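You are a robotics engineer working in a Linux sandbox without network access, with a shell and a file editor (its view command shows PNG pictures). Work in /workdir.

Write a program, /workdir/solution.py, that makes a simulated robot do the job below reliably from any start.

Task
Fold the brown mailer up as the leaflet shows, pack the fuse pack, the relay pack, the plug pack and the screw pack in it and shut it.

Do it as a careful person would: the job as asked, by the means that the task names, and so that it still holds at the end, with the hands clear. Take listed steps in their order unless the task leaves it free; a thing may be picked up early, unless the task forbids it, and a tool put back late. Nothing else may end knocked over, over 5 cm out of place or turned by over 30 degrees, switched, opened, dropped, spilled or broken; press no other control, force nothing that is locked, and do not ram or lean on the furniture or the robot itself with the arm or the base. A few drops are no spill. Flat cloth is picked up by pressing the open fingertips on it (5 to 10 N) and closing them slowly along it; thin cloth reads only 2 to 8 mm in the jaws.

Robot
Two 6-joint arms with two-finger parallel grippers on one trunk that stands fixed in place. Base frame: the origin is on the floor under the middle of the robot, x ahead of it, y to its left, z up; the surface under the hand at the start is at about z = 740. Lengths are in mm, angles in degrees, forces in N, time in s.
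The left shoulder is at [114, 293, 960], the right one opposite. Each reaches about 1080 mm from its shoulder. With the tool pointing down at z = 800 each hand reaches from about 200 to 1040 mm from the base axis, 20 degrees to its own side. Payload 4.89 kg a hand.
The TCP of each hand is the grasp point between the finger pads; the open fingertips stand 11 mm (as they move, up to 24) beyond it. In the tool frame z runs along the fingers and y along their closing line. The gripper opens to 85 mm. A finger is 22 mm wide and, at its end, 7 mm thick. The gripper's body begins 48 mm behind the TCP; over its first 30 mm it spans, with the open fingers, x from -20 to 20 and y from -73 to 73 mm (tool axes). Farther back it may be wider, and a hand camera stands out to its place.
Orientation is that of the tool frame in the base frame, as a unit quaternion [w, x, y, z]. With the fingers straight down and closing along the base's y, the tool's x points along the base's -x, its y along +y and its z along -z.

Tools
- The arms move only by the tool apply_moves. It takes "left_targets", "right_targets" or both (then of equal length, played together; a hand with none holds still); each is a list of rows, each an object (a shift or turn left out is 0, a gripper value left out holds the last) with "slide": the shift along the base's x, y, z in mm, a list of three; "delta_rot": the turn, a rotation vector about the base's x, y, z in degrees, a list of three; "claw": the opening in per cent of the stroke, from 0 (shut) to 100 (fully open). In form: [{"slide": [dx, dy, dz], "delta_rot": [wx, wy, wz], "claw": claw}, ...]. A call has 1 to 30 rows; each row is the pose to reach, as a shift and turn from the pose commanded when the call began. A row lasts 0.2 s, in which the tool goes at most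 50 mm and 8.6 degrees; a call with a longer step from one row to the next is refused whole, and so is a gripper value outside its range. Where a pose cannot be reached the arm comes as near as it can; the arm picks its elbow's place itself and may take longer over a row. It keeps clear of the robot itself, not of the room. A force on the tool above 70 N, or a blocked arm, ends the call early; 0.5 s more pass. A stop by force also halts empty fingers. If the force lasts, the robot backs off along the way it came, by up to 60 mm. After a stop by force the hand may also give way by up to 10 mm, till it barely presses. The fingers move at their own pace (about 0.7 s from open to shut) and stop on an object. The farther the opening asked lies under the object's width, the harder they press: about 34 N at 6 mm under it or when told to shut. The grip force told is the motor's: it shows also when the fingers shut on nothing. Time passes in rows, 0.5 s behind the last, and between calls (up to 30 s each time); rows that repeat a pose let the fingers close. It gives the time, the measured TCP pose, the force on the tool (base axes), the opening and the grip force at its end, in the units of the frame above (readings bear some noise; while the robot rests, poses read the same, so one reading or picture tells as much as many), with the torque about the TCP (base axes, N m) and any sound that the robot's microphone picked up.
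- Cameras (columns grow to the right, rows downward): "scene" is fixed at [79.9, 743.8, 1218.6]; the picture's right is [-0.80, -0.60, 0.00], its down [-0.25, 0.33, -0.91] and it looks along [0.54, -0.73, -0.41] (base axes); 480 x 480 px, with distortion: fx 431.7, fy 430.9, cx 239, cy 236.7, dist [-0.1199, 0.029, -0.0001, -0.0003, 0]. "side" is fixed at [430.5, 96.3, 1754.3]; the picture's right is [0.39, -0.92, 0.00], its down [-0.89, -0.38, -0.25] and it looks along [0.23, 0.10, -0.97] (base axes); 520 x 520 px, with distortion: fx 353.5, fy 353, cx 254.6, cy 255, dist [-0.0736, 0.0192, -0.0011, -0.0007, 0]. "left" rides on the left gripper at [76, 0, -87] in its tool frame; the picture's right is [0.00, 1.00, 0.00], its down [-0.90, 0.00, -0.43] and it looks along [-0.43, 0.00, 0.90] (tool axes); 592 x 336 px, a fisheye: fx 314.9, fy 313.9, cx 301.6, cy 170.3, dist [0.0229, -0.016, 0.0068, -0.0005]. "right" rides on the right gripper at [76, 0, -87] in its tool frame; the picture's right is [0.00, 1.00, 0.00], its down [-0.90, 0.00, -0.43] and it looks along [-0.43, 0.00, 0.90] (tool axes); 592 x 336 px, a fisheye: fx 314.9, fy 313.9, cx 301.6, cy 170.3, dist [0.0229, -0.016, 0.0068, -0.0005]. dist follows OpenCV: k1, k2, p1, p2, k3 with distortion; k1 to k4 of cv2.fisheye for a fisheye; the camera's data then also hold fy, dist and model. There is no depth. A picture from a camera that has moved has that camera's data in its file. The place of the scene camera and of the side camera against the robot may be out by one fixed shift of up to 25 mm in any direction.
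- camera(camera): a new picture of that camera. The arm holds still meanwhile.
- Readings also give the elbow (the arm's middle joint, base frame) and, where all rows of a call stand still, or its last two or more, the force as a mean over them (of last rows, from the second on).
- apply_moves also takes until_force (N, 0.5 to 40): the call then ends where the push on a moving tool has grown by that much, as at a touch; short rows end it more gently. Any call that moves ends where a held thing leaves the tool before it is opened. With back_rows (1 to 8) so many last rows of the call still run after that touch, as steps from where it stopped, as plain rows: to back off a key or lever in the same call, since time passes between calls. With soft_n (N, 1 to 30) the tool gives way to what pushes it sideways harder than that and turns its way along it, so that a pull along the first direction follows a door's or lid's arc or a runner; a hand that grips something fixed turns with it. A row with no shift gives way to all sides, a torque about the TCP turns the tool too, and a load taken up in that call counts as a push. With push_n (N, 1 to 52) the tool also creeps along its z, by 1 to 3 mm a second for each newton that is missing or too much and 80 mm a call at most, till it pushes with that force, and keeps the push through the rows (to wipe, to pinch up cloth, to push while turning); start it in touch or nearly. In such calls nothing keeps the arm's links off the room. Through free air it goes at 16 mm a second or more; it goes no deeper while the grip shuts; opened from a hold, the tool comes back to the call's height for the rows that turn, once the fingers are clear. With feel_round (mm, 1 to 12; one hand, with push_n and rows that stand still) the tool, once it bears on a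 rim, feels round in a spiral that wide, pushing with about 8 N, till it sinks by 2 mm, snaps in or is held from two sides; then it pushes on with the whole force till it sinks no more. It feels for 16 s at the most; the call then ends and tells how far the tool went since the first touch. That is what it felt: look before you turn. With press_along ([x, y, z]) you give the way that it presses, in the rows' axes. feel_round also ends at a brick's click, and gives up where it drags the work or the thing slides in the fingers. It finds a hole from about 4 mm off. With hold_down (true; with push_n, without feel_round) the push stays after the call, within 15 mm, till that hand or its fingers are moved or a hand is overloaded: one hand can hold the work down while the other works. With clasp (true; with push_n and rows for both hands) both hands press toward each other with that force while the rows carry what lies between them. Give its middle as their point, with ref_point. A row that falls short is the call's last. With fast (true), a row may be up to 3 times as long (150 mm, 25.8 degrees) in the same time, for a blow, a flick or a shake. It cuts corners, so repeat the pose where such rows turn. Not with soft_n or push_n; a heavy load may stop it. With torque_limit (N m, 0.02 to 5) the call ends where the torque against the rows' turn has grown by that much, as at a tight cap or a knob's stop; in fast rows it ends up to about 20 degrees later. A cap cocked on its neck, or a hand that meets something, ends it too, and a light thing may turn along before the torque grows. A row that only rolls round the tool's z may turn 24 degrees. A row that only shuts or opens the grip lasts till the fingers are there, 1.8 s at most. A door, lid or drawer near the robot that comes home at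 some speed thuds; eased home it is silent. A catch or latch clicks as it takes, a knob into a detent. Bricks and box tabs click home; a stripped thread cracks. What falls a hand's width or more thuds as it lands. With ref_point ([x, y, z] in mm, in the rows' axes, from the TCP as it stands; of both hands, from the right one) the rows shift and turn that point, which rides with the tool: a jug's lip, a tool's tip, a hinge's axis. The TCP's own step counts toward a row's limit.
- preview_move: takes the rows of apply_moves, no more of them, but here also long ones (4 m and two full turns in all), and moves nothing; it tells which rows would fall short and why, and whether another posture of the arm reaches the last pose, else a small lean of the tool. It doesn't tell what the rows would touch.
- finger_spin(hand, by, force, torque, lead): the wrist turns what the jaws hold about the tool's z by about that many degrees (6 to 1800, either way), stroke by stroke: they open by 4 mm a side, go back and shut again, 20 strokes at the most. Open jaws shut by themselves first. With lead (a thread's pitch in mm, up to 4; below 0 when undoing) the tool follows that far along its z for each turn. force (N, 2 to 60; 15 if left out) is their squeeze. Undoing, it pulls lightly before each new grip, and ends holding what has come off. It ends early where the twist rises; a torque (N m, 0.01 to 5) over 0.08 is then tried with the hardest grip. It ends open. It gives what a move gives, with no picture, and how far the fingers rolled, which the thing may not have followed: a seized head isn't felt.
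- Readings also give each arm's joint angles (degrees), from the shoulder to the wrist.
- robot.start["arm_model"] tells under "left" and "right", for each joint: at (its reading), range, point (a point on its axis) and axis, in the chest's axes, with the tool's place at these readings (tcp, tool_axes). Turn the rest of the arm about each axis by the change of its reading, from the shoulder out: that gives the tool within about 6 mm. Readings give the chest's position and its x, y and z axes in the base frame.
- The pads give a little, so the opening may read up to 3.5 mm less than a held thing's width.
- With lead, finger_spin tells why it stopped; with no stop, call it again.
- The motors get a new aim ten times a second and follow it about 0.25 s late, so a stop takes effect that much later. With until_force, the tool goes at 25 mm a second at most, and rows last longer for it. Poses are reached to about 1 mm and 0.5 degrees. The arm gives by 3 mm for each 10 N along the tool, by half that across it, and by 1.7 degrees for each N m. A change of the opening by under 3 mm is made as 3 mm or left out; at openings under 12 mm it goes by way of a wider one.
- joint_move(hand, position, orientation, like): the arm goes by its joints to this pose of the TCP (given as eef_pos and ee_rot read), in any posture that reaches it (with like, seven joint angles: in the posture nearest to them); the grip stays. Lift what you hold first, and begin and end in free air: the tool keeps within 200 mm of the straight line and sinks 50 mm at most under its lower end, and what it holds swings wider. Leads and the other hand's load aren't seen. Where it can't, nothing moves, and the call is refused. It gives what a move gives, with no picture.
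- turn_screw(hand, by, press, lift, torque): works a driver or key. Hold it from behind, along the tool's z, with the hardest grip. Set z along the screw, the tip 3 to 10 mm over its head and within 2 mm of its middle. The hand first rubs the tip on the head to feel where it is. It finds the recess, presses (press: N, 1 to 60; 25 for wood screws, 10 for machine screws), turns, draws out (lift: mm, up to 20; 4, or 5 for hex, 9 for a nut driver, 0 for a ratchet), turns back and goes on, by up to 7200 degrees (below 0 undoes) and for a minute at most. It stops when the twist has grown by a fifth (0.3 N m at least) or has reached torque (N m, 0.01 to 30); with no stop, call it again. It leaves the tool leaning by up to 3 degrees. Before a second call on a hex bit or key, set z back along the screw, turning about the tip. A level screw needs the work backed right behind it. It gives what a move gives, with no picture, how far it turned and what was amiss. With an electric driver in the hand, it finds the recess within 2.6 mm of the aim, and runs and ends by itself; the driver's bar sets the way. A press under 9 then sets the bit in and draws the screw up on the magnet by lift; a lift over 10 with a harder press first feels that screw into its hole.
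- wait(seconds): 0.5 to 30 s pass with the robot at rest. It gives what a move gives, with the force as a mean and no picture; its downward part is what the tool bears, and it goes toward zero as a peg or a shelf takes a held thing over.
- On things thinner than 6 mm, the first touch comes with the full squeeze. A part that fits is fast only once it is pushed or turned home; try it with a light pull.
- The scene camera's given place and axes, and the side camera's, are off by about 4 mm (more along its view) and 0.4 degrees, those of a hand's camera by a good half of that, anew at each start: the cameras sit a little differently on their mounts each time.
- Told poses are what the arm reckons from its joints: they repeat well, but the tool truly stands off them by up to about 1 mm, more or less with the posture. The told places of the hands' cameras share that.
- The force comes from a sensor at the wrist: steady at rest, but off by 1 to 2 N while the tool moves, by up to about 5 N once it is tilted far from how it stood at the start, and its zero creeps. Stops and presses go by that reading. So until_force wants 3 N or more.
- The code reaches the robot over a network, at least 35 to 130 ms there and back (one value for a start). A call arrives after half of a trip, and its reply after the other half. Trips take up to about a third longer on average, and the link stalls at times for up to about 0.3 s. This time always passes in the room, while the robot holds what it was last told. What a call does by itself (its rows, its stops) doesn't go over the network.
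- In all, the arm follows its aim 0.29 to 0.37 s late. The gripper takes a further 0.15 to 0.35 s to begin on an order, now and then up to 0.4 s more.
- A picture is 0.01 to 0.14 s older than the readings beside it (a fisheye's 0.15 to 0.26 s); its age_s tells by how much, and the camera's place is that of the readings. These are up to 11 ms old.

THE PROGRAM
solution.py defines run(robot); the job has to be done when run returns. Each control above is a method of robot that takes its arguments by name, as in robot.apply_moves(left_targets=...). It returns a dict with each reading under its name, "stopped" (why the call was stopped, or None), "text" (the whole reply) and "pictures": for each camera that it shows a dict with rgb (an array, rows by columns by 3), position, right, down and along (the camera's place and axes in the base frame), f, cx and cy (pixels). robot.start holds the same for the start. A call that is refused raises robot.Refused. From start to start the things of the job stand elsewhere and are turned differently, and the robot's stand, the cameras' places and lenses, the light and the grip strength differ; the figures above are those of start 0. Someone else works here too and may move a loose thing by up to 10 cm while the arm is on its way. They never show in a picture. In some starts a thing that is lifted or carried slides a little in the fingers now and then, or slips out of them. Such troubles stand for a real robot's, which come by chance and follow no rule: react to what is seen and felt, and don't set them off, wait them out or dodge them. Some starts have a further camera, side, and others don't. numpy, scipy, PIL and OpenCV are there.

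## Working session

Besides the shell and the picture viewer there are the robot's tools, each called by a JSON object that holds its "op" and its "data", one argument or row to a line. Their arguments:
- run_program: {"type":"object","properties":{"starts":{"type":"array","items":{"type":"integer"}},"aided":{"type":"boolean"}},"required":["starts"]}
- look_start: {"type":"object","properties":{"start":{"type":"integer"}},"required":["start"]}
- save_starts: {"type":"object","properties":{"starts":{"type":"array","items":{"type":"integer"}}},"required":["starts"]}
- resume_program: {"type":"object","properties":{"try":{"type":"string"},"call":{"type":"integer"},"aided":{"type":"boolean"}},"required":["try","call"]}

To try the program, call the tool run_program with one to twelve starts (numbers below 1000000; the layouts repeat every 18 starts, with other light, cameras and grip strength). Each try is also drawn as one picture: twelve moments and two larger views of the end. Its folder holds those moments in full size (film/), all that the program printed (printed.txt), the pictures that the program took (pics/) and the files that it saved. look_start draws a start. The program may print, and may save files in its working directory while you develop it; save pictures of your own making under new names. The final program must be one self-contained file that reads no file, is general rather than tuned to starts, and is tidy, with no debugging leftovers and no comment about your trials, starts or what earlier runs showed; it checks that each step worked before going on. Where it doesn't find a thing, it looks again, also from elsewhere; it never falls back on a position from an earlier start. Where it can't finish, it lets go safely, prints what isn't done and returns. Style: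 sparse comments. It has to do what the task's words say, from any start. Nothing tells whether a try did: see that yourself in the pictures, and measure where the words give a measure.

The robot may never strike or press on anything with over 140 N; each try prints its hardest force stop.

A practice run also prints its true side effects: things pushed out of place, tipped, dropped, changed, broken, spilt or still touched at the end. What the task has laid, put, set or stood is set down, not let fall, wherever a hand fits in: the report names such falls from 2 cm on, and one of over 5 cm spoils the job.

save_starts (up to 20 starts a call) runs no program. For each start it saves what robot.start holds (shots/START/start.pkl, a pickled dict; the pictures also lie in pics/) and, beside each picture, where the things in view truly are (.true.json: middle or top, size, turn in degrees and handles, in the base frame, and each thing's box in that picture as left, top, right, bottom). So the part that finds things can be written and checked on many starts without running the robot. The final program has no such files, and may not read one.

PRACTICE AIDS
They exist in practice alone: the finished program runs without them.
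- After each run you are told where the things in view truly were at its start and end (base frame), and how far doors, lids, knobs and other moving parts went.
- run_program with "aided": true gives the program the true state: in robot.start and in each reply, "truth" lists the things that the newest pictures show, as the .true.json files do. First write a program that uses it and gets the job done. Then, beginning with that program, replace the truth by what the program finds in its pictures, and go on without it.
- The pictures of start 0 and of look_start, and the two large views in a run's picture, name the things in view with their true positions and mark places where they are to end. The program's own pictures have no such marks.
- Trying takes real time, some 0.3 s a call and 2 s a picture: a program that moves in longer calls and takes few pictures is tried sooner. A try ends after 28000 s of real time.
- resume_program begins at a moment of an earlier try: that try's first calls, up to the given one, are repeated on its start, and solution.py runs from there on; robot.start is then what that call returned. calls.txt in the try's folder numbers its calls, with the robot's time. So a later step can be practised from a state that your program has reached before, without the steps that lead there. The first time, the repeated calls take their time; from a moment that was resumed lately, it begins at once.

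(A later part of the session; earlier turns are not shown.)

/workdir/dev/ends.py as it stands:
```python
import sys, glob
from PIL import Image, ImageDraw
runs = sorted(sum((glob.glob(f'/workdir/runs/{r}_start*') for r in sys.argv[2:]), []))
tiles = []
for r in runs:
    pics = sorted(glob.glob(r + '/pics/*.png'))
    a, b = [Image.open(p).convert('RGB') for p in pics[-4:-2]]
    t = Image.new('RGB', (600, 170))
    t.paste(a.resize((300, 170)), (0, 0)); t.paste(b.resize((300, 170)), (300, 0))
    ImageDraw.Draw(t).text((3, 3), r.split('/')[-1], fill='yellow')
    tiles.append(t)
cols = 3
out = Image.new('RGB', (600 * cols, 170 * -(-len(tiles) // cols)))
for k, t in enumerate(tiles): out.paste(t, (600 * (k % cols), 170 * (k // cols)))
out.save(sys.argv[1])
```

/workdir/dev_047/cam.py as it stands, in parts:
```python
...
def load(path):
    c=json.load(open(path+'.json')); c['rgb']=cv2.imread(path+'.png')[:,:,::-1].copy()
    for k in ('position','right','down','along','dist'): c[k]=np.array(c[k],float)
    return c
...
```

View /workdir/dev/b.png

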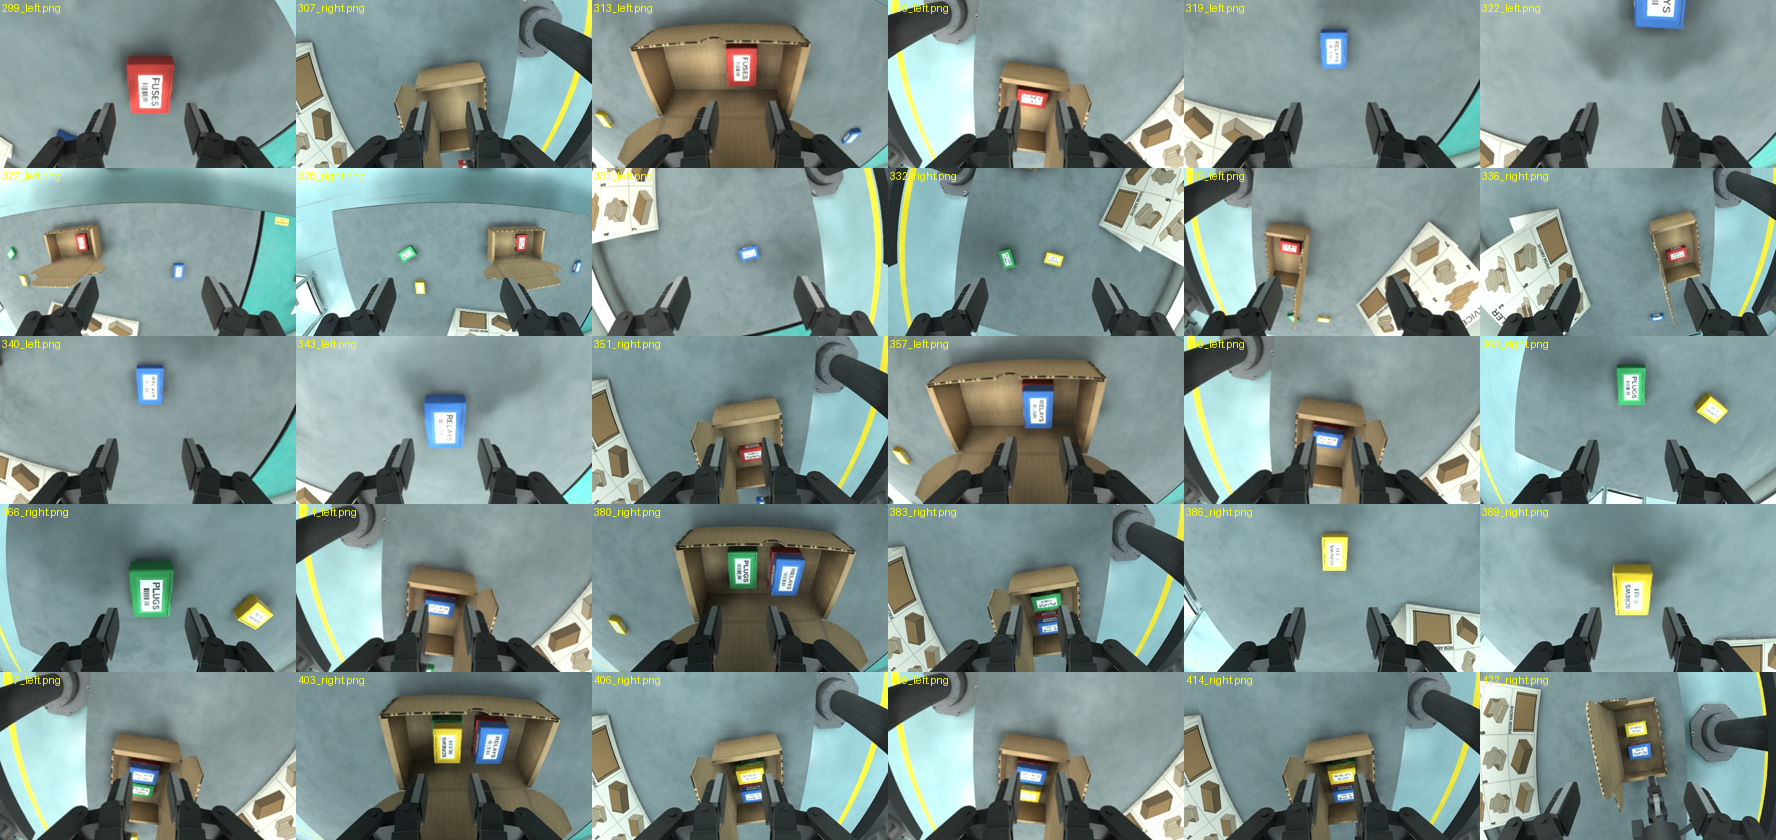

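{"op": "run_program", "data": {
  "starts": [117,118,119,120,121,122,123,124,125]
}}

```text
start 117: the program ran to its end; ended at 757 s after 394 calls; force stops 0; side effects: none; picture: runs/068_start117/film.png
truly, at the start (base frame, mm): brown mailer middle [563.0, 103.0, 741.0], turned -113.0 degrees; fuse pack middle [601.0, 422.0, 748.0], turned 176.0 degrees; brown mailer inside top [566.0, 102.0, 743.0], turned -113.0 degrees; relay pack middle [730.0, 314.0, 748.0], turned 90.0 degrees; plug pack middle [602.0, -226.0, 748.0], turned -131.0 degrees; screw pack middle [627.0, -142.0, 748.0], turned 125.0 degrees; brown mailer right inner wall middle [490.0, -70.0, 741.0], turned to 0.0 degrees (shut 90.0, open 0.0); brown mailer right wall top middle [503.0, -40.0, 741.0], turned to 0.0 degrees (shut 90.0, open 0.0); brown mailer right back ear middle [595.0, -33.0, 741.0], turned to 0.0 degrees (shut 90.0, open 0.0); brown mailer right outer wall middle [515.0, -10.0, 741.0], turned to -0.0 degrees (shut 90.0, open 0.0); brown mailer right lid wing middle [676.0, -56.0, 741.0], turned to 0.0 degrees (shut 90.0, open 0.0); brown mailer right front ear middle [443.0, 30.0, 741.0], turned to -0.0 degrees (shut 90.0, open 0.0); brown mailer left inner wall middle [635.0, 277.0, 741.0], turned to 0.0 degrees (shut 90.0, open 0.0); brown mailer back wall middle [640.0, 71.0, 741.0], turned to -0.0 degrees (shut 90.0, open 0.0); brown mailer left wall top middle [623.0, 247.0, 741.0], turned to 0.0 degrees (shut 90.0, open 0.0); brown mailer lid middle [715.0, 40.0, 741.0], turned to -0.0 degrees (shut 90.0, open 0.0)
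truly, at the end (base frame, mm): brown mailer middle [585.0, 1.0, 741.0], turned -87.0 degrees; fuse pack middle [584.0, 29.0, 751.0], turned -177.0 degrees; brown mailer inside top [589.0, 1.0, 743.0], turned -87.0 degrees; relay pack middle [585.0, 28.0, 768.0], turned -177.0 degrees; plug pack middle [587.0, -26.0, 751.0], turned -177.0 degrees; screw pack middle [587.0, -27.0, 768.0], turned -177.0 degrees; brown mailer left wall top middle [580.0, 91.0, 800.0], turned to 93.8 degrees (shut 90.0, open 0.0); brown mailer right wall top middle [590.0, -89.0, 800.0], turned to 93.6 degrees (shut 90.0, open 0.0); brown mailer left outer wall middle [580.0, 94.0, 771.0], turned to 89.5 degrees (shut 90.0, open 0.0); brown mailer right outer wall middle [591.0, -93.0, 771.0], turned to 89.5 degrees (shut 90.0, open 0.0); brown mailer right front ear middle [560.0, -91.0, 770.0], turned to 89.5 degrees (shut 90.0, open 0.0); brown mailer left front ear middle [550.0, 89.0, 770.0], turned to 89.5 degrees (shut 90.0, open 0.0); brown mailer left lid wing middle [581.0, 83.0, 778.0], turned to 89.4 degrees (shut 90.0, open 0.0); brown mailer left inner wall middle [580.0, 87.0, 771.0], turned to 85.5 degrees (shut 90.0, open 0.0); brown mailer left back ear middle [610.0, 92.0, 769.0], turned to 89.5 degrees (shut 90.0, open 0.0); brown mailer right lid wing middle [590.0, -81.0, 778.0], turned to 89.3 degrees (shut 90.0, open 0.0)
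truly, parts that move: brown mailer right inner wall turns from 90 (shut) to 0 (open) degrees: 0 at the start, 0 to 109.7 on the way, 85.7 at the end; brown mailer right wall top turns from 90 (shut) to 0 (open) degrees: 0 at the start, 0 to 99.4 on the way, 93.6 at the end; brown mailer right back ear turns from 90 (shut) to 0 (open) degrees: 0 at the start, -76.9 to 142.4 on the way, 89.5 at the end; brown mailer right outer wall turns from 90 (shut) to 0 (open) degrees: -0 at the start, -0 to 90.4 on the way, 89.5 at the end; brown mailer right lid wing turns from 90 (shut) to 0 (open) degrees: 0 at the start, 0 to 151.6 on the way, 89.3 at the end; brown mailer right front ear turns from 90 (shut) to 0 (open) degrees: -0 at the start, -73.1 to 142.4 on the way, 89.5 at the end; brown mailer left inner wall turns from 90 (shut) to 0 (open) degrees: 0 at the start, -0.1 to 100.1 on the way, 85.5 at the end; brown mailer back wall turns from 90 (shut) to 0 (open) degrees: -0 at the start, -0 to 162 on the way, 91.1 at the end
The mailer is folded, packed and shut.

start 118: the program ran to its end; ended at 741 s after 383 calls; force stops 0; side effects: none; picture: runs/068_start118/film.png
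truly, at the start (base frame, mm): brown mailer middle [602.0, 111.0, 741.0], turned -55.0 degrees; fuse pack middle [535.0, 393.0, 748.0], turned 96.0 degrees; brown mailer inside top [606.0, 113.0, 743.0], turned -55.0 degrees; relay pack middle [716.0, 461.0, 748.0], turned -135.0 degrees; plug pack middle [553.0, -189.0, 748.0], turned -100.0 degrees; screw pack middle [690.0, -242.0, 748.0], turned -61.0 degrees; brown mailer left lid wing middle [679.0, 291.0, 741.0], turned to 0.0 degrees (shut 90.0, open 0.0); brown mailer left back ear middle [604.0, 251.0, 741.0], turned to 0.0 degrees (shut 90.0, open 0.0); brown mailer left inner wall middle [494.0, 265.0, 741.0], turned to 0.0 degrees (shut 90.0, open 0.0); brown mailer left wall top middle [513.0, 239.0, 741.0], turned to 0.0 degrees (shut 90.0, open 0.0); brown mailer right front ear middle [600.0, -29.0, 741.0], turned to -0.0 degrees (shut 90.0, open 0.0); brown mailer right inner wall middle [710.0, -43.0, 741.0], turned to 0.0 degrees (shut 90.0, open 0.0); brown mailer right wall top middle [692.0, -16.0, 741.0], turned to 0.0 degrees (shut 90.0, open 0.0); brown mailer left outer wall middle [532.0, 212.0, 741.0], turned to -0.0 degrees (shut 90.0, open 0.0); brown mailer right outer wall middle [673.0, 10.0, 741.0], turned to -0.0 degrees (shut 90.0, open 0.0); brown mailer lid middle [738.0, 206.0, 741.0], turned to -0.0 degrees (shut 90.0, open 0.0)
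truly, at the end (base frame, mm): brown mailer middle [565.0, -17.0, 741.0], turned -87.0 degrees; fuse pack middle [565.0, 12.0, 751.0], turned -177.0 degrees; brown mailer inside top [569.0, -17.0, 743.0], turned -87.0 degrees; relay pack middle [564.0, 12.0, 768.0], turned -177.0 degrees; plug pack middle [569.0, -45.0, 751.0], turned -178.0 degrees; screw pack middle [568.0, -45.0, 768.0], turned 3.0 degrees; brown mailer right wall top middle [570.0, -107.0, 800.0], turned to 93.9 degrees (shut 90.0, open 0.0); brown mailer right outer wall middle [570.0, -111.0, 771.0], turned to 89.6 degrees (shut 90.0, open 0.0); brown mailer right front ear middle [540.0, -109.0, 770.0], turned to 89.5 degrees (shut 90.0, open 0.0); brown mailer right lid wing middle [570.0, -99.0, 778.0], turned to 89.5 degrees (shut 90.0, open 0.0); brown mailer right inner wall middle [570.0, -104.0, 771.0], turned to 85.4 degrees (shut 90.0, open 0.0); brown mailer right back ear middle [600.0, -106.0, 769.0], turned to 89.5 degrees (shut 90.0, open 0.0); brown mailer left wall top middle [561.0, 73.0, 800.0], turned to 92.7 degrees (shut 90.0, open 0.0); brown mailer left outer wall middle [560.0, 76.0, 771.0], turned to 89.5 degrees (shut 90.0, open 0.0); brown mailer left back ear middle [590.0, 74.0, 769.0], turned to 89.5 degrees (shut 90.0, open 0.0); brown mailer left lid wing middle [562.0, 65.0, 778.0], turned to 90.3 degrees (shut 90.0, open 0.0)
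truly, parts that move: brown mailer left lid wing turns from 90 (shut) to 0 (open) degrees: 0 at the start, 0 to 152.2 on the way, 90.3 at the end; brown mailer left back ear turns from 90 (shut) to 0 (open) degrees: 0 at the start, -76 to 146.4 on the way, 89.5 at the end; brown mailer left inner wall turns from 90 (shut) to 0 (open) degrees: 0 at the start, 0 to 110.1 on the way, 86.6 at the end; brown mailer left wall top turns from 90 (shut) to 0 (open) degrees: 0 at the start, -0.8 to 99.1 on the way, 92.7 at the end; brown mailer right front ear turns from 90 (shut) to 0 (open) degrees: -0 at the start, -73.6 to 143.9 on the way, 89.5 at the end; brown mailer right inner wall turns from 90 (shut) to 0 (open) degrees: 0 at the start, 0 to 107.8 on the way, 85.4 at the end; brown mailer right wall top turns from 90 (shut) to 0 (open) degrees: 0 at the start, 0 to 99.3 on the way, 93.9 at the end; brown mailer left outer wall turns from 90 (shut) to 0 (open) degrees: -0 at the start, -0.1 to 90.5 on the way, 89.5 at the end
The mailer is folded, packed and shut.

start 119: the program ran to its end; ended at 762 s after 397 calls; force stops 0; side effects: none; picture: runs/068_start119/film.png
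truly, at the start (base frame, mm): brown mailer middle [496.0, -71.0, 741.0], turned -98.0 degrees; fuse pack middle [501.0, 215.0, 748.0], turned 23.0 degrees; brown mailer inside top [500.0, -72.0, 743.0], turned -98.0 degrees; relay pack middle [730.0, 155.0, 748.0], turned -130.0 degrees; plug pack middle [553.0, -350.0, 748.0], turned 0.0 degrees; screw pack middle [736.0, -233.0, 748.0], turned -122.0 degrees; brown mailer left inner wall middle [523.0, 115.0, 741.0], turned to 0.0 degrees (shut 90.0, open 0.0); brown mailer left wall top middle [518.0, 83.0, 741.0], turned to 0.0 degrees (shut 90.0, open 0.0); brown mailer left outer wall middle [514.0, 50.0, 741.0], turned to -0.0 degrees (shut 90.0, open 0.0); brown mailer left back ear middle [594.0, 29.0, 741.0], turned to 0.0 degrees (shut 90.0, open 0.0); brown mailer right back ear middle [561.0, -196.0, 741.0], turned to 0.0 degrees (shut 90.0, open 0.0); brown mailer left front ear middle [431.0, 53.0, 741.0], turned to -0.0 degrees (shut 90.0, open 0.0); brown mailer right inner wall middle [469.0, -258.0, 741.0], turned to 0.0 degrees (shut 90.0, open 0.0); brown mailer right wall top middle [474.0, -226.0, 741.0], turned to 0.0 degrees (shut 90.0, open 0.0); brown mailer right outer wall middle [479.0, -193.0, 741.0], turned to -0.0 degrees (shut 90.0, open 0.0); brown mailer right lid wing middle [646.0, -198.0, 741.0], turned to 0.0 degrees (shut 90.0, open 0.0)
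truly, at the end (base frame, mm): brown mailer middle [615.0, -5.0, 741.0], turned -86.0 degrees; fuse pack middle [613.0, 24.0, 751.0], turned 5.0 degrees; brown mailer inside top [619.0, -4.0, 743.0], turned -86.0 degrees; relay pack middle [614.0, 23.0, 768.0], turned -176.0 degrees; plug pack middle [617.0, -33.0, 751.0], turned 4.0 degrees; screw pack middle [617.0, -34.0, 768.0], turned -175.0 degrees; brown mailer right wall top middle [622.0, -95.0, 800.0], turned to 93.9 degrees (shut 90.0, open 0.0); brown mailer left wall top middle [608.0, 85.0, 800.0], turned to 93.0 degrees (shut 90.0, open 0.0); brown mailer right front ear middle [591.0, -97.0, 770.0], turned to 89.5 degrees (shut 90.0, open 0.0); brown mailer right outer wall middle [622.0, -98.0, 771.0], turned to 89.5 degrees (shut 90.0, open 0.0); brown mailer left outer wall middle [608.0, 89.0, 771.0], turned to 89.5 degrees (shut 90.0, open 0.0); brown mailer right lid wing middle [622.0, -86.0, 777.0], turned to 90.2 degrees (shut 90.0, open 0.0); brown mailer right inner wall middle [621.0, -91.0, 771.0], turned to 85.4 degrees (shut 90.0, open 0.0); brown mailer left front ear middle [578.0, 83.0, 770.0], turned to 89.5 degrees (shut 90.0, open 0.0); brown mailer left lid wing middle [609.0, 77.0, 777.0], turned to 90.0 degrees (shut 90.0, open 0.0); brown mailer left inner wall middle [608.0, 81.0, 771.0], turned to 86.3 degrees (shut 90.0, open 0.0)
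truly, parts that move: brown mailer left inner wall turns from 90 (shut) to 0 (open) degrees: 0 at the start, -0.1 to 110.4 on the way, 86.3 at the end; brown mailer left wall top turns from 90 (shut) to 0 (open) degrees: 0 at the start, -0.8 to 99.2 on the way, 93 at the end; brown mailer left outer wall turns from 90 (shut) to 0 (open) degrees: -0 at the start, -0 to 90.5 on the way, 89.5 at the end; brown mailer left back ear turns from 90 (shut) to 0 (open) degrees: 0 at the start, -76 to 143.6 on the way, 89.5 at the end; brown mailer right back ear turns from 90 (shut) to 0 (open) degrees: 0 at the start, -76 to 144.2 on the way, 89.5 at the end; brown mailer left front ear turns from 90 (shut) to 0 (open) degrees: -0 at the start, -72.5 to 147 on the way, 89.5 at the end; brown mailer right inner wall turns from 90 (shut) to 0 (open) degrees: 0 at the start, 0 to 99.6 on the way, 85.4 at the end; brown mailer right wall top turns from 90 (shut) to 0 (open) degrees: 0 at the start, 0 to 98.8 on the way, 93.9 at the end
The mailer is folded, packed and shut.

start 120: the program ran to its end; ended at 873 s after 450 calls; force stops 0; side effects: none; picture: runs/068_start120/film.png
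truly, at the start (base frame, mm): brown mailer middle [821.0, -45.0, 741.0], turned 108.0 degrees; fuse pack middle [706.0, 236.0, 748.0], turned -27.0 degrees; brown mailer inside top [818.0, -46.0, 743.0], turned 108.0 degrees; relay pack middle [686.0, 317.0, 748.0], turned -168.0 degrees; plug pack middle [874.0, -356.0, 748.0], turned 54.0 degrees; screw pack middle [683.0, -304.0, 748.0], turned -148.0 degrees; brown mailer right inner wall middle [763.0, 134.0, 741.0], turned to 0.0 degrees (shut 90.0, open 0.0); brown mailer left lid wing middle [696.0, -195.0, 741.0], turned to 0.0 degrees (shut 90.0, open 0.0); brown mailer right wall top middle [773.0, 103.0, 741.0], turned to 0.0 degrees (shut 90.0, open 0.0); brown mailer left back ear middle [778.0, -178.0, 741.0], turned to 0.0 degrees (shut 90.0, open 0.0); brown mailer left inner wall middle [880.0, -224.0, 741.0], turned to 0.0 degrees (shut 90.0, open 0.0); brown mailer right outer wall middle [783.0, 72.0, 741.0], turned to -0.0 degrees (shut 90.0, open 0.0); brown mailer left wall top middle [870.0, -193.0, 741.0], turned to 0.0 degrees (shut 90.0, open 0.0); brown mailer right back ear middle [708.0, 38.0, 741.0], turned to 0.0 degrees (shut 90.0, open 0.0); brown mailer right front ear middle [864.0, 89.0, 741.0], turned to -0.0 degrees (shut 90.0, open 0.0); brown mailer left outer wall middle [859.0, -162.0, 741.0], turned to -0.0 degrees (shut 90.0, open 0.0)
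truly, at the end (base frame, mm): brown mailer middle [629.0, -1.0, 741.0], turned -89.0 degrees; fuse pack middle [628.0, 29.0, 751.0], turned 1.0 degrees; brown mailer inside top [633.0, -1.0, 743.0], turned -89.0 degrees; relay pack middle [628.0, 29.0, 768.0], turned -179.0 degrees; plug pack middle [630.0, -28.0, 751.0], turned 1.0 degrees; screw pack middle [630.0, -29.0, 768.0], turned -179.0 degrees; brown mailer right wall top middle [631.0, -91.0, 800.0], turned to 93.5 degrees (shut 90.0, open 0.0); brown mailer left wall top middle [627.0, 89.0, 800.0], turned to 92.9 degrees (shut 90.0, open 0.0); brown mailer right front ear middle [600.0, -92.0, 770.0], turned to 89.5 degrees (shut 90.0, open 0.0); brown mailer left front ear middle [597.0, 89.0, 770.0], turned to 89.5 degrees (shut 90.0, open 0.0); brown mailer right outer wall middle [631.0, -94.0, 771.0], turned to 89.5 degrees (shut 90.0, open 0.0); brown mailer left outer wall middle [627.0, 93.0, 771.0], turned to 89.5 degrees (shut 90.0, open 0.0); brown mailer right lid wing middle [631.0, -83.0, 778.0], turned to 89.3 degrees (shut 90.0, open 0.0); brown mailer right inner wall middle [630.0, -87.0, 771.0], turned to 85.7 degrees (shut 90.0, open 0.0); brown mailer left lid wing middle [628.0, 81.0, 778.0], turned to 89.9 degrees (shut 90.0, open 0.0); brown mailer left inner wall middle [627.0, 85.0, 771.0], turned to 86.4 degrees (shut 90.0, open 0.0)
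truly, parts that move: brown mailer right inner wall turns from 90 (shut) to 0 (open) degrees: 0 at the start, 0 to 109.9 on the way, 85.7 at the end; brown mailer left lid wing turns from 90 (shut) to 0 (open) degrees: 0 at the start, 0 to 152.5 on the way, 89.9 at the end; brown mailer right wall top turns from 90 (shut) to 0 (open) degrees: 0 at the start, 0 to 99.2 on the way, 93.5 at the end; brown mailer left back ear turns from 90 (shut) to 0 (open) degrees: 0 at the start, -76.3 to 145.8 on the way, 89.5 at the end; brown mailer left inner wall turns from 90 (shut) to 0 (open) degrees: 0 at the start, 0 to 109.7 on the way, 86.4 at the end; brown mailer right outer wall turns from 90 (shut) to 0 (open) degrees: -0 at the start, -0 to 90.5 on the way, 89.5 at the end; brown mailer left wall top turns from 90 (shut) to 0 (open) degrees: 0 at the start, -0.8 to 99.2 on the way, 92.9 at the end; brown mailer right back ear turns from 90 (shut) to 0 (open) degrees: 0 at the start, -76.3 to 145.8 on the way, 89.5 at the end
The mailer is folded, packed and shut.

start 121: the program ran to its end; ended at 739 s after 392 calls; force stops 0; side effects: none; picture: runs/068_start121/film.png
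truly, at the start (base frame, mm): brown mailer middle [734.0, -22.0, 741.0], turned -99.0 degrees; fuse pack middle [741.0, 449.0, 748.0], turned 168.0 degrees; brown mailer inside top [737.0, -23.0, 743.0], turned -99.0 degrees; relay pack middle [629.0, 275.0, 748.0], turned 103.0 degrees; plug pack middle [644.0, -278.0, 748.0], turned 118.0 degrees; screw pack middle [981.0, -196.0, 748.0], turned -16.0 degrees; brown mailer right inner wall middle [705.0, -208.0, 741.0], turned to 0.0 degrees (shut 90.0, open 0.0); brown mailer right front ear middle [635.0, -122.0, 741.0], turned to -0.0 degrees (shut 90.0, open 0.0); brown mailer right wall top middle [710.0, -176.0, 741.0], turned to 0.0 degrees (shut 90.0, open 0.0); brown mailer right outer wall middle [715.0, -144.0, 741.0], turned to -0.0 degrees (shut 90.0, open 0.0); brown mailer right back ear middle [798.0, -147.0, 741.0], turned to 0.0 degrees (shut 90.0, open 0.0); brown mailer front wall middle [651.0, -10.0, 741.0], turned to 0.0 degrees (shut 90.0, open 0.0); brown mailer left front ear middle [670.0, 103.0, 741.0], turned to -0.0 degrees (shut 90.0, open 0.0); brown mailer back wall middle [816.0, -35.0, 741.0], turned to -0.0 degrees (shut 90.0, open 0.0); brown mailer left inner wall middle [762.0, 164.0, 741.0], turned to 0.0 degrees (shut 90.0, open 0.0); brown mailer right lid wing middle [882.0, -150.0, 741.0], turned to 0.0 degrees (shut 90.0, open 0.0)
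truly, at the end (base frame, mm): brown mailer middle [643.0, -5.0, 741.0], turned -86.0 degrees; fuse pack middle [641.0, 23.0, 751.0], turned -176.0 degrees; brown mailer inside top [646.0, -5.0, 743.0], turned -86.0 degrees; relay pack middle [640.0, 24.0, 768.0], turned -177.0 degrees; plug pack middle [645.0, -34.0, 751.0], turned -177.0 degrees; screw pack middle [646.0, -33.0, 768.0], turned 4.0 degrees; brown mailer right wall top middle [648.0, -95.0, 800.0], turned to 93.3 degrees (shut 90.0, open 0.0); brown mailer left wall top middle [637.0, 85.0, 800.0], turned to 93.2 degrees (shut 90.0, open 0.0); brown mailer right outer wall middle [648.0, -99.0, 771.0], turned to 89.5 degrees (shut 90.0, open 0.0); brown mailer left front ear middle [606.0, 83.0, 770.0], turned to 89.5 degrees (shut 90.0, open 0.0); brown mailer right lid wing middle [648.0, -87.0, 778.0], turned to 89.4 degrees (shut 90.0, open 0.0); brown mailer left outer wall middle [637.0, 88.0, 771.0], turned to 89.5 degrees (shut 90.0, open 0.0); brown mailer right inner wall middle [648.0, -91.0, 771.0], turned to 86.0 degrees (shut 90.0, open 0.0); brown mailer left lid wing middle [638.0, 77.0, 778.0], turned to 90.1 degrees (shut 90.0, open 0.0); brown mailer left inner wall middle [637.0, 81.0, 771.0], turned to 86.1 degrees (shut 90.0, open 0.0); brown mailer right back ear middle [678.0, -93.0, 769.0], turned to 89.5 degrees (shut 90.0, open 0.0)
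truly, parts that move: brown mailer right inner wall turns from 90 (shut) to 0 (open) degrees: 0 at the start, 0 to 110.7 on the way, 86 at the end; brown mailer right front ear turns from 90 (shut) to 0 (open) degrees: -0 at the start, -72.7 to 142 on the way, 89.5 at the end; brown mailer right wall top turns from 90 (shut) to 0 (open) degrees: 0 at the start, 0 to 98.7 on the way, 93.3 at the end; brown mailer right outer wall turns from 90 (shut) to 0 (open) degrees: -0 at the start, -0 to 90.5 on the way, 89.5 at the end; brown mailer right back ear turns from 90 (shut) to 0 (open) degrees: 0 at the start, -76 to 143.1 on the way, 89.5 at the end; brown mailer front wall turns from 90 (shut) to 0 (open) degrees: 0 at the start, 0 to 159.2 on the way, 89.2 at the end; brown mailer left front ear turns from 90 (shut) to 0 (open) degrees: -0 at the start, -72.7 to 144.5 on the way, 89.5 at the end; brown mailer back wall turns from 90 (shut) to 0 (open) degrees: -0 at the start, -0 to 161.7 on the way, 91.1 at the end
The mailer is folded, packed and shut.

start 122: the program ran to its end; ended at 768 s after 379 calls; force stops 0; side effects: none; picture: runs/068_start122/film.png
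truly, at the start (base frame, mm): brown mailer middle [595.0, -6.0, 741.0], turned -69.0 degrees; fuse pack middle [473.0, 277.0, 748.0], turned 43.0 degrees; brown mailer inside top [598.0, -4.0, 743.0], turned -69.0 degrees; relay pack middle [524.0, 370.0, 748.0], turned 46.0 degrees; plug pack middle [467.0, -149.0, 748.0], turned -80.0 degrees; screw pack middle [638.0, -314.0, 748.0], turned -15.0 degrees; brown mailer right inner wall middle [661.0, -182.0, 741.0], turned to 0.0 degrees (shut 90.0, open 0.0); brown mailer right wall top middle [650.0, -151.0, 741.0], turned to 0.0 degrees (shut 90.0, open 0.0); brown mailer right outer wall middle [638.0, -121.0, 741.0], turned to -0.0 degrees (shut 90.0, open 0.0); brown mailer left inner wall middle [528.0, 170.0, 741.0], turned to 0.0 degrees (shut 90.0, open 0.0); brown mailer right front ear middle [558.0, -141.0, 741.0], turned to -0.0 degrees (shut 90.0, open 0.0); brown mailer left wall top middle [540.0, 140.0, 741.0], turned to 0.0 degrees (shut 90.0, open 0.0); brown mailer left back ear middle [631.0, 130.0, 741.0], turned to 0.0 degrees (shut 90.0, open 0.0); brown mailer right back ear middle [712.0, -83.0, 741.0], turned to 0.0 degrees (shut 90.0, open 0.0); brown mailer left outer wall middle [551.0, 109.0, 741.0], turned to -0.0 degrees (shut 90.0, open 0.0); brown mailer left lid wing middle [713.0, 150.0, 741.0], turned to 0.0 degrees (shut 90.0, open 0.0)
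truly, at the end (base frame, mm): brown mailer middle [548.0, -14.0, 741.0], turned -87.0 degrees; fuse pack middle [547.0, 15.0, 751.0], turned 3.0 degrees; brown mailer inside top [552.0, -13.0, 743.0], turned -87.0 degrees; relay pack middle [548.0, 14.0, 768.0], turned 4.0 degrees; plug pack middle [551.0, -43.0, 751.0], turned 3.0 degrees; screw pack middle [551.0, -43.0, 768.0], turned 4.0 degrees; brown mailer right wall top middle [554.0, -104.0, 800.0], turned to 93.7 degrees (shut 90.0, open 0.0); brown mailer right outer wall middle [554.0, -107.0, 771.0], turned to 89.5 degrees (shut 90.0, open 0.0); brown mailer right front ear middle [523.0, -105.0, 770.0], turned to 89.5 degrees (shut 90.0, open 0.0); brown mailer right lid wing middle [554.0, -96.0, 777.0], turned to 89.6 degrees (shut 90.0, open 0.0); brown mailer left wall top middle [543.0, 76.0, 800.0], turned to 93.0 degrees (shut 90.0, open 0.0); brown mailer right inner wall middle [553.0, -100.0, 771.0], turned to 85.6 degrees (shut 90.0, open 0.0); brown mailer right back ear middle [583.0, -102.0, 769.0], turned to 89.5 degrees (shut 90.0, open 0.0); brown mailer left outer wall middle [542.0, 80.0, 771.0], turned to 89.5 degrees (shut 90.0, open 0.0); brown mailer left back ear middle [572.0, 78.0, 769.0], turned to 89.5 degrees (shut 90.0, open 0.0); brown mailer left inner wall middle [543.0, 73.0, 771.0], turned to 86.3 degrees (shut 90.0, open 0.0)
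truly, parts that move: brown mailer right inner wall turns from 90 (shut) to 0 (open) degrees: 0 at the start, 0 to 109.5 on the way, 85.6 at the end; brown mailer right wall top turns from 90 (shut) to 0 (open) degrees: 0 at the start, 0 to 98.8 on the way, 93.7 at the end; brown mailer right outer wall turns from 90 (shut) to 0 (open) degrees: -0 at the start, -0 to 90.4 on the way, 89.5 at the end; brown mailer left inner wall turns from 90 (shut) to 0 (open) degrees: 0 at the start, 0 to 109.2 on the way, 86.3 at the end; brown mailer right front ear turns from 90 (shut) to 0 (open) degrees: -0 at the start, -71.4 to 141.5 on the way, 89.5 at the end; brown mailer left wall top turns from 90 (shut) to 0 (open) degrees: 0 at the start, -0.8 to 99.2 on the way, 93 at the end; brown mailer left back ear turns from 90 (shut) to 0 (open) degrees: 0 at the start, -75.7 to 147.8 on the way, 89.5 at the end; brown mailer right back ear turns from 90 (shut) to 0 (open) degrees: 0 at the start, -75.7 to 142.6 on the way, 89.5 at the end
The mailer is folded, packed and shut.

start 123: the program ran to its end; ended at 758 s after 392 calls; force stops 0; side effects: none; picture: runs/068_start123/film.png
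truly, at the start (base frame, mm): brown mailer middle [582.0, -37.0, 741.0], turned -95.0 degrees; fuse pack middle [725.0, 245.0, 748.0], turned -85.0 degrees; brown mailer inside top [586.0, -38.0, 743.0], turned -95.0 degrees; relay pack middle [742.0, 168.0, 748.0], turned -168.0 degrees; plug pack middle [636.0, -408.0, 748.0], turned -126.0 degrees; screw pack middle [736.0, -233.0, 748.0], turned -72.0 degrees; brown mailer right inner wall middle [567.0, -225.0, 741.0], turned to 0.0 degrees (shut 90.0, open 0.0); brown mailer left inner wall middle [598.0, 150.0, 741.0], turned to 0.0 degrees (shut 90.0, open 0.0); brown mailer left wall top middle [595.0, 118.0, 741.0], turned to 0.0 degrees (shut 90.0, open 0.0); brown mailer right wall top middle [570.0, -193.0, 741.0], turned to 0.0 degrees (shut 90.0, open 0.0); brown mailer left front ear middle [510.0, 82.0, 741.0], turned to -0.0 degrees (shut 90.0, open 0.0); brown mailer left outer wall middle [592.0, 85.0, 741.0], turned to -0.0 degrees (shut 90.0, open 0.0); brown mailer right outer wall middle [572.0, -160.0, 741.0], turned to -0.0 degrees (shut 90.0, open 0.0); brown mailer right back ear middle [655.0, -157.0, 741.0], turned to 0.0 degrees (shut 90.0, open 0.0); brown mailer right front ear middle [491.0, -144.0, 741.0], turned to -0.0 degrees (shut 90.0, open 0.0); brown mailer left back ear middle [673.0, 69.0, 741.0], turned to 0.0 degrees (shut 90.0, open 0.0)
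truly, at the end (base frame, mm): brown mailer middle [620.0, -7.0, 741.0], turned -85.0 degrees; fuse pack middle [618.0, 22.0, 751.0], turned 5.0 degrees; brown mailer inside top [624.0, -6.0, 743.0], turned -85.0 degrees; relay pack middle [618.0, 23.0, 768.0], turned -175.0 degrees; plug pack middle [624.0, -36.0, 751.0], turned -175.0 degrees; screw pack middle [623.0, -35.0, 768.0], turned 5.0 degrees; brown mailer right wall top middle [628.0, -97.0, 800.0], turned to 93.6 degrees (shut 90.0, open 0.0); brown mailer left wall top middle [611.0, 83.0, 800.0], turned to 93.2 degrees (shut 90.0, open 0.0); brown mailer right front ear middle [598.0, -99.0, 770.0], turned to 89.5 degrees (shut 90.0, open 0.0); brown mailer right outer wall middle [629.0, -100.0, 771.0], turned to 89.5 degrees (shut 90.0, open 0.0); brown mailer right lid wing middle [628.0, -88.0, 778.0], turned to 90.8 degrees (shut 90.0, open 0.0); brown mailer right inner wall middle [628.0, -93.0, 771.0], turned to 85.7 degrees (shut 90.0, open 0.0); brown mailer left outer wall middle [611.0, 86.0, 771.0], turned to 89.5 degrees (shut 90.0, open 0.0); brown mailer left front ear middle [581.0, 80.0, 770.0], turned to 89.5 degrees (shut 90.0, open 0.0); brown mailer left lid wing middle [613.0, 75.0, 778.0], turned to 90.5 degrees (shut 90.0, open 0.0); brown mailer left inner wall middle [612.0, 79.0, 771.0], turned to 86.1 degrees (shut 90.0, open 0.0)
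truly, parts that move: brown mailer right inner wall turns from 90 (shut) to 0 (open) degrees: 0 at the start, 0 to 98.8 on the way, 85.7 at the end; brown mailer left inner wall turns from 90 (shut) to 0 (open) degrees: 0 at the start, -0.1 to 110.2 on the way, 86.1 at the end; brown mailer left wall top turns from 90 (shut) to 0 (open) degrees: 0 at the start, -0.8 to 99.1 on the way, 93.2 at the end; brown mailer right wall top turns from 90 (shut) to 0 (open) degrees: 0 at the start, 0 to 99.4 on the way, 93.6 at the end; brown mailer left front ear turns from 90 (shut) to 0 (open) degrees: -0 at the start, -70.6 to 141.1 on the way, 89.5 at the end; brown mailer left outer wall turns from 90 (shut) to 0 (open) degrees: -0 at the start, -0 to 90.5 on the way, 89.5 at the end; brown mailer right outer wall turns from 90 (shut) to 0 (open) degrees: -0 at the start, -0 to 90.4 on the way, 89.5 at the end; brown mailer right back ear turns from 90 (shut) to 0 (open) degrees: 0 at the start, -75.4 to 144.1 on the way, 89.5 at the end
The mailer is folded, packed and shut.

start 124: the program ran to its end; ended at 793 s after 403 calls; force stops 0; side effects: none; picture: runs/068_start124/film.png
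truly, at the start (base frame, mm): brown mailer middle [812.0, -57.0, 741.0], turned 74.0 degrees; fuse pack middle [550.0, 203.0, 748.0], turned 59.0 degrees; brown mailer inside top [808.0, -55.0, 743.0], turned 74.0 degrees; relay pack middle [824.0, 231.0, 748.0], turned 13.0 degrees; plug pack middle [594.0, -241.0, 748.0], turned 154.0 degrees; screw pack middle [628.0, -437.0, 748.0], turned -165.0 degrees; brown mailer left inner wall middle [760.0, -237.0, 741.0], turned to 0.0 degrees (shut 90.0, open 0.0); brown mailer left wall top middle [769.0, -206.0, 741.0], turned to 0.0 degrees (shut 90.0, open 0.0); brown mailer left back ear middle [701.0, -143.0, 741.0], turned to 0.0 degrees (shut 90.0, open 0.0); brown mailer right lid wing middle [681.0, 89.0, 741.0], turned to 0.0 degrees (shut 90.0, open 0.0); brown mailer left outer wall middle [778.0, -175.0, 741.0], turned to -0.0 degrees (shut 90.0, open 0.0); brown mailer tuck flap middle [578.0, 11.0, 741.0], turned to -0.0 degrees (shut 90.0, open 0.0); brown mailer left lid wing middle [624.0, -110.0, 741.0], turned to 0.0 degrees (shut 90.0, open 0.0); brown mailer lid middle [653.0, -10.0, 741.0], turned to -0.0 degrees (shut 90.0, open 0.0); brown mailer right back ear middle [765.0, 75.0, 741.0], turned to 0.0 degrees (shut 90.0, open 0.0); brown mailer left front ear middle [859.0, -189.0, 741.0], turned to -0.0 degrees (shut 90.0, open 0.0)
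truly, at the end (base frame, mm): brown mailer middle [620.0, -16.0, 741.0], turned -86.0 degrees; fuse pack middle [618.0, 13.0, 751.0], turned 4.0 degrees; brown mailer inside top [624.0, -16.0, 743.0], turned -86.0 degrees; relay pack middle [619.0, 13.0, 768.0], turned 3.0 degrees; plug pack middle [623.0, -44.0, 751.0], turned -177.0 degrees; screw pack middle [623.0, -44.0, 768.0], turned -177.0 degrees; brown mailer right wall top middle [626.0, -106.0, 800.0], turned to 94.0 degrees (shut 90.0, open 0.0); brown mailer right front ear middle [595.0, -108.0, 770.0], turned to 89.5 degrees (shut 90.0, open 0.0); brown mailer right outer wall middle [626.0, -110.0, 771.0], turned to 89.6 degrees (shut 90.0, open 0.0); brown mailer right lid wing middle [626.0, -98.0, 777.0], turned to 89.4 degrees (shut 90.0, open 0.0); brown mailer left wall top middle [614.0, 74.0, 800.0], turned to 92.7 degrees (shut 90.0, open 0.0); brown mailer right inner wall middle [626.0, -103.0, 771.0], turned to 85.3 degrees (shut 90.0, open 0.0); brown mailer right back ear middle [656.0, -104.0, 769.0], turned to 89.5 degrees (shut 90.0, open 0.0); brown mailer left outer wall middle [614.0, 77.0, 771.0], turned to 89.5 degrees (shut 90.0, open 0.0); brown mailer left front ear middle [583.0, 72.0, 770.0], turned to 89.5 degrees (shut 90.0, open 0.0); brown mailer left inner wall middle [614.0, 70.0, 771.0], turned to 86.6 degrees (shut 90.0, open 0.0)
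truly, parts that move: brown mailer left inner wall turns from 90 (shut) to 0 (open) degrees: 0 at the start, -0.2 to 109.3 on the way, 86.6 at the end; brown mailer left wall top turns from 90 (shut) to 0 (open) degrees: 0 at the start, -0.7 to 99.1 on the way, 92.7 at the end; brown mailer left back ear turns from 90 (shut) to 0 (open) degrees: 0 at the start, -75.8 to 146.2 on the way, 89.5 at the end; brown mailer right lid wing turns from 90 (shut) to 0 (open) degrees: 0 at the start, 0 to 151.8 on the way, 89.4 at the end; brown mailer left outer wall turns from 90 (shut) to 0 (open) degrees: -0 at the start, -0 to 90.5 on the way, 89.5 at the end; brown mailer tuck flap turns from 90 (shut) to 0 (open) degrees: -0 at the start, -0.2 to 125.6 on the way, 88.6 at the end; brown mailer left lid wing turns from 90 (shut) to 0 (open) degrees: 0 at the start, 0 to 153.6 on the way, 90.6 at the end; brown mailer lid turns from 90 (shut) to 0 (open) degrees: -0 at the start, -2.2 to 91 on the way, 90.9 at the end
The mailer is folded, packed and shut.

start 125: the program ran to its end; ended at 782 s after 410 calls; force stops 0; side effects: none; picture: runs/068_start125/film.png
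truly, at the start (base frame, mm): brown mailer middle [696.0, 132.0, 741.0], turned 0.0 degrees; fuse pack middle [708.0, 526.0, 748.0], turned 122.0 degrees; brown mailer inside top [696.0, 136.0, 743.0], turned 0.0 degrees; relay pack middle [886.0, 366.0, 748.0], turned 163.0 degrees; plug pack middle [673.0, -192.0, 748.0], turned 179.0 degrees; screw pack middle [803.0, -197.0, 748.0], turned 87.0 degrees; brown mailer tuck flap middle [698.0, 375.0, 741.0], turned to -0.0 degrees (shut 90.0, open 0.0); brown mailer left lid wing middle [594.0, 298.0, 741.0], turned to 0.0 degrees (shut 90.0, open 0.0); brown mailer left front ear middle [582.0, 50.0, 741.0], turned to -0.0 degrees (shut 90.0, open 0.0); brown mailer front wall middle [696.0, 49.0, 741.0], turned to 0.0 degrees (shut 90.0, open 0.0); brown mailer lid middle [697.0, 297.0, 741.0], turned to -0.0 degrees (shut 90.0, open 0.0); brown mailer right front ear middle [810.0, 49.0, 741.0], turned to -0.0 degrees (shut 90.0, open 0.0); brown mailer left back ear middle [583.0, 215.0, 741.0], turned to 0.0 degrees (shut 90.0, open 0.0); brown mailer right lid wing middle [801.0, 297.0, 741.0], turned to 0.0 degrees (shut 90.0, open 0.0); brown mailer back wall middle [697.0, 215.0, 741.0], turned to -0.0 degrees (shut 90.0, open 0.0); brown mailer left outer wall middle [573.0, 132.0, 741.0], turned to -0.0 degrees (shut 90.0, open 0.0)
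truly, at the end (base frame, mm): brown mailer middle [621.0, -13.0, 741.0], turned -87.0 degrees; fuse pack middle [621.0, 16.0, 751.0], turned -177.0 degrees; brown mailer inside top [625.0, -13.0, 743.0], turned -87.0 degrees; relay pack middle [620.0, 15.0, 768.0], turned -177.0 degrees; plug pack middle [624.0, -42.0, 751.0], turned -177.0 degrees; screw pack middle [624.0, -42.0, 768.0], turned 3.0 degrees; brown mailer right wall top middle [626.0, -103.0, 800.0], turned to 93.7 degrees (shut 90.0, open 0.0); brown mailer right front ear middle [595.0, -105.0, 770.0], turned to 89.5 degrees (shut 90.0, open 0.0); brown mailer right outer wall middle [626.0, -107.0, 771.0], turned to 89.6 degrees (shut 90.0, open 0.0); brown mailer left wall top middle [616.0, 77.0, 800.0], turned to 93.1 degrees (shut 90.0, open 0.0); brown mailer right lid wing middle [626.0, -96.0, 778.0], turned to 88.8 degrees (shut 90.0, open 0.0); brown mailer right inner wall middle [625.0, -100.0, 771.0], turned to 85.7 degrees (shut 90.0, open 0.0); brown mailer right back ear middle [655.0, -102.0, 769.0], turned to 89.5 degrees (shut 90.0, open 0.0); brown mailer left outer wall middle [616.0, 80.0, 771.0], turned to 89.5 degrees (shut 90.0, open 0.0); brown mailer left front ear middle [585.0, 75.0, 770.0], turned to 89.5 degrees (shut 90.0, open 0.0); brown mailer left lid wing middle [617.0, 68.0, 778.0], turned to 90.7 degrees (shut 90.0, open 0.0)
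truly, parts that move: brown mailer tuck flap turns from 90 (shut) to 0 (open) degrees: -0 at the start, -0 to 124.4 on the way, 89.8 at the end; brown mailer left lid wing turns from 90 (shut) to 0 (open) degrees: 0 at the start, 0 to 153.9 on the way, 90.7 at the end; brown mailer left front ear turns from 90 (shut) to 0 (open) degrees: -0 at the start, -73.9 to 146.3 on the way, 89.5 at the end; brown mailer front wall turns from 90 (shut) to 0 (open) degrees: 0 at the start, 0 to 159.6 on the way, 89.3 at the end; brown mailer lid turns from 90 (shut) to 0 (open) degrees: -0 at the start, -2.9 to 89.9 on the way, 89.8 at the end; brown mailer right front ear turns from 90 (shut) to 0 (open) degrees: -0 at the start, -73.9 to 142.4 on the way, 89.5 at the end; brown mailer left back ear turns from 90 (shut) to 0 (open) degrees: 0 at the start, -75.9 to 144.6 on the way, 89.5 at the end; brown mailer right lid wing turns from 90 (shut) to 0 (open) degrees: 0 at the start, 0 to 151 on the way, 88.8 at the end
The mailer is folded, packed and shut.
```

```bash
cd /workdir && python3 dev/ends.py dev/a.png 068; head -12 runs/068_start120/calls.txt | cut -c1-200; for d in runs/067_* runs/068_*; do echo "$d $(grep -ci 'held thing\|left the' $d/calls.txt) $(grep -ci 'thud' $d/calls.txt) $(wc -l < $d/calls.txt)"; done; cut -d' ' -f4- runs/06[78]_*/calls.txt | sed 's/[0-9.]\+/N/g' | sort | uniq -c | sort -rn | head -20
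```

```text
1 2.1 s apply_moves
2 3.2 s wait
3 3.5 s camera
4 3.6 s camera
5 6.4 s apply_moves
6 7.5 s wait
7 7.7 s camera
8 7.9 s camera
9 12.4 s apply_moves
10 13.6 s wait
11 13.7 s camera
12 13.9 s camera
runs/067_start108 0 0 381
runs/067_start109 0 0 403
runs/067_start110 0 0 486
runs/067_start111 0 0 385
runs/067_start112 0 0 401
runs/067_start113 0 0 381
runs/067_start114 0 0 429
runs/067_start115 0 0 403
runs/067_start116 0 0 400
runs/068_start117 0 0 394
runs/068_start118 0 0 383
runs/068_start119 0 0 397
runs/068_start120 0 0 450
runs/068_start121 0 0 392
runs/068_start122 0 0 379
runs/068_start123 0 0 392
runs/068_start124 0 0 403
runs/068_start125 0 0 410
   4900 apply_moves
   1272 camera
   1097 wait
```

View /workdir/dev/a.png

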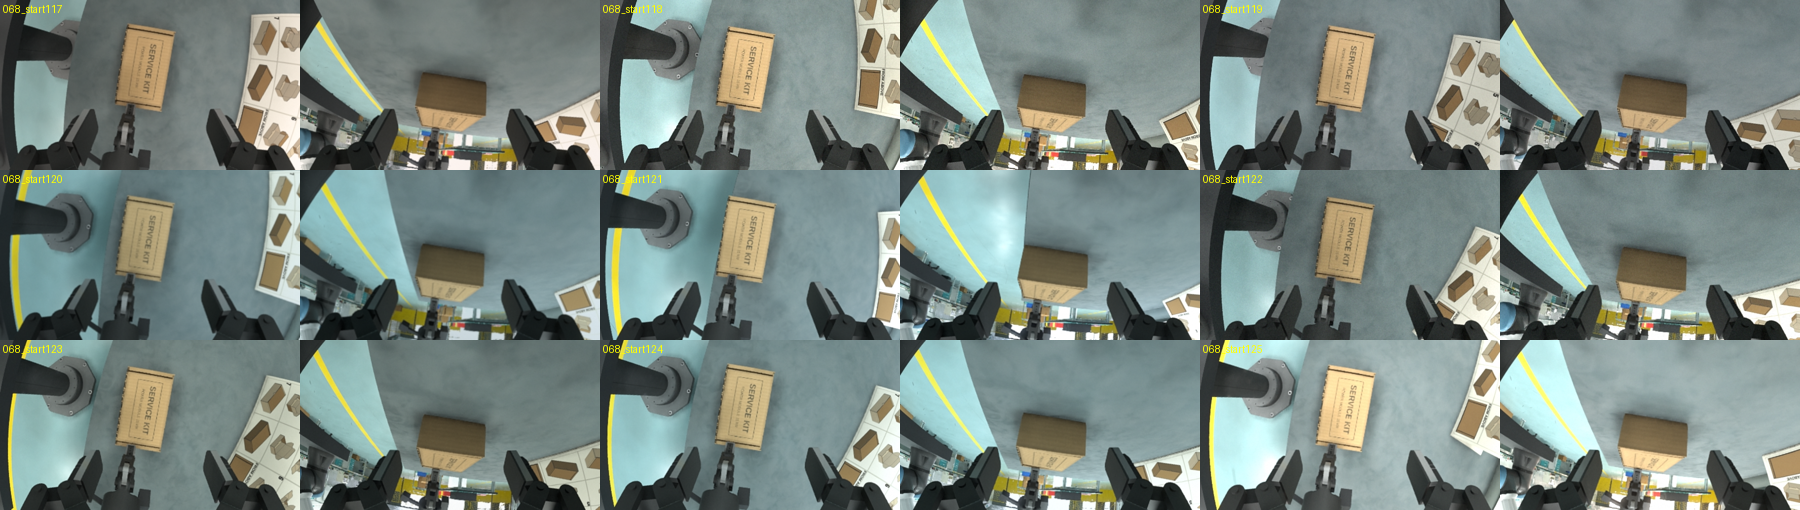

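```bash
cd /workdir && ls runs/068_start120/pics | head -5; python3 - <<'EOF'
import glob, json, numpy as np
for d in sorted(glob.glob('runs/06[78]_*')):
    s = []
    for f in sorted(glob.glob(d + '/pics/*.json')):
        if '/000_' in f or 'true' in f: continue
        c = json.load(open(f)); p = np.array(c['position']); a = np.array(c['along'])
        z = p[2] - 740
        down = abs(a[0] - .215) < .1 or abs(np.degrees(np.arccos(-a[2])) - 12.5) < 2.5
        tilt = np.degrees(np.arccos(-a[2]))
        if abs(tilt - 12.5) < 1.5 and 205 < z < 222: t = 'h' if not (abs(p[1]) < 60 and p[0] < 640) else 'B'
        elif abs(tilt - 12.5) < 1.5 and 115 < z < 140: t = 'g'
        elif abs(tilt - 12.5) < 1.5 and 180 < z < 205: t = 'B'
        elif z > 395 and f.endswith(('left.json', 'right.json')): t = 'S'
        else: t = '.'
        s.append(t)
    print(d[5:], ''.join(s))
EOF
```

```text
000_left.json
000_left.png
000_right.json
000_right.png
000_scene.json
067_start108 SSSS...................................................S..S.S.S...
067_start109 SSSS.......................................................S..S.S.S...
067_start110 SSSS.......................................................SSSS..............S..S.S.S...
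067_start111 SSSS....SSSS.................................................S..S.S.S...
067_start112 SSSS......SSSS.................................................S..S.S.S...
067_start113 SSSS...................................................S..S.S.S...
067_start114 SSSS........................................SSSS...................S..S.S.S...
067_start115 SSSS......SSSS.................................................S..S.S.S...
067_start116 SSSS...................................................S..S.S.S...
068_start117 SSSS.....................................................S..S.S.S...
068_start118 SSSS...................................................S..S.S.S...
068_start119 SSSS.....................................................S..S.S.S...
068_start120 SSSS.............................................................S..S.S.S...
068_start121 SSSS...................................................S..S.S.S...
068_start122 SSSS...................................................S..S.S.S...
068_start123 SSSS.....................................................S..S.S.S...
068_start124 SSSS.......................................................S..S.S.S...
068_start125 SSSS.......................................................S..S.S.S...
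```

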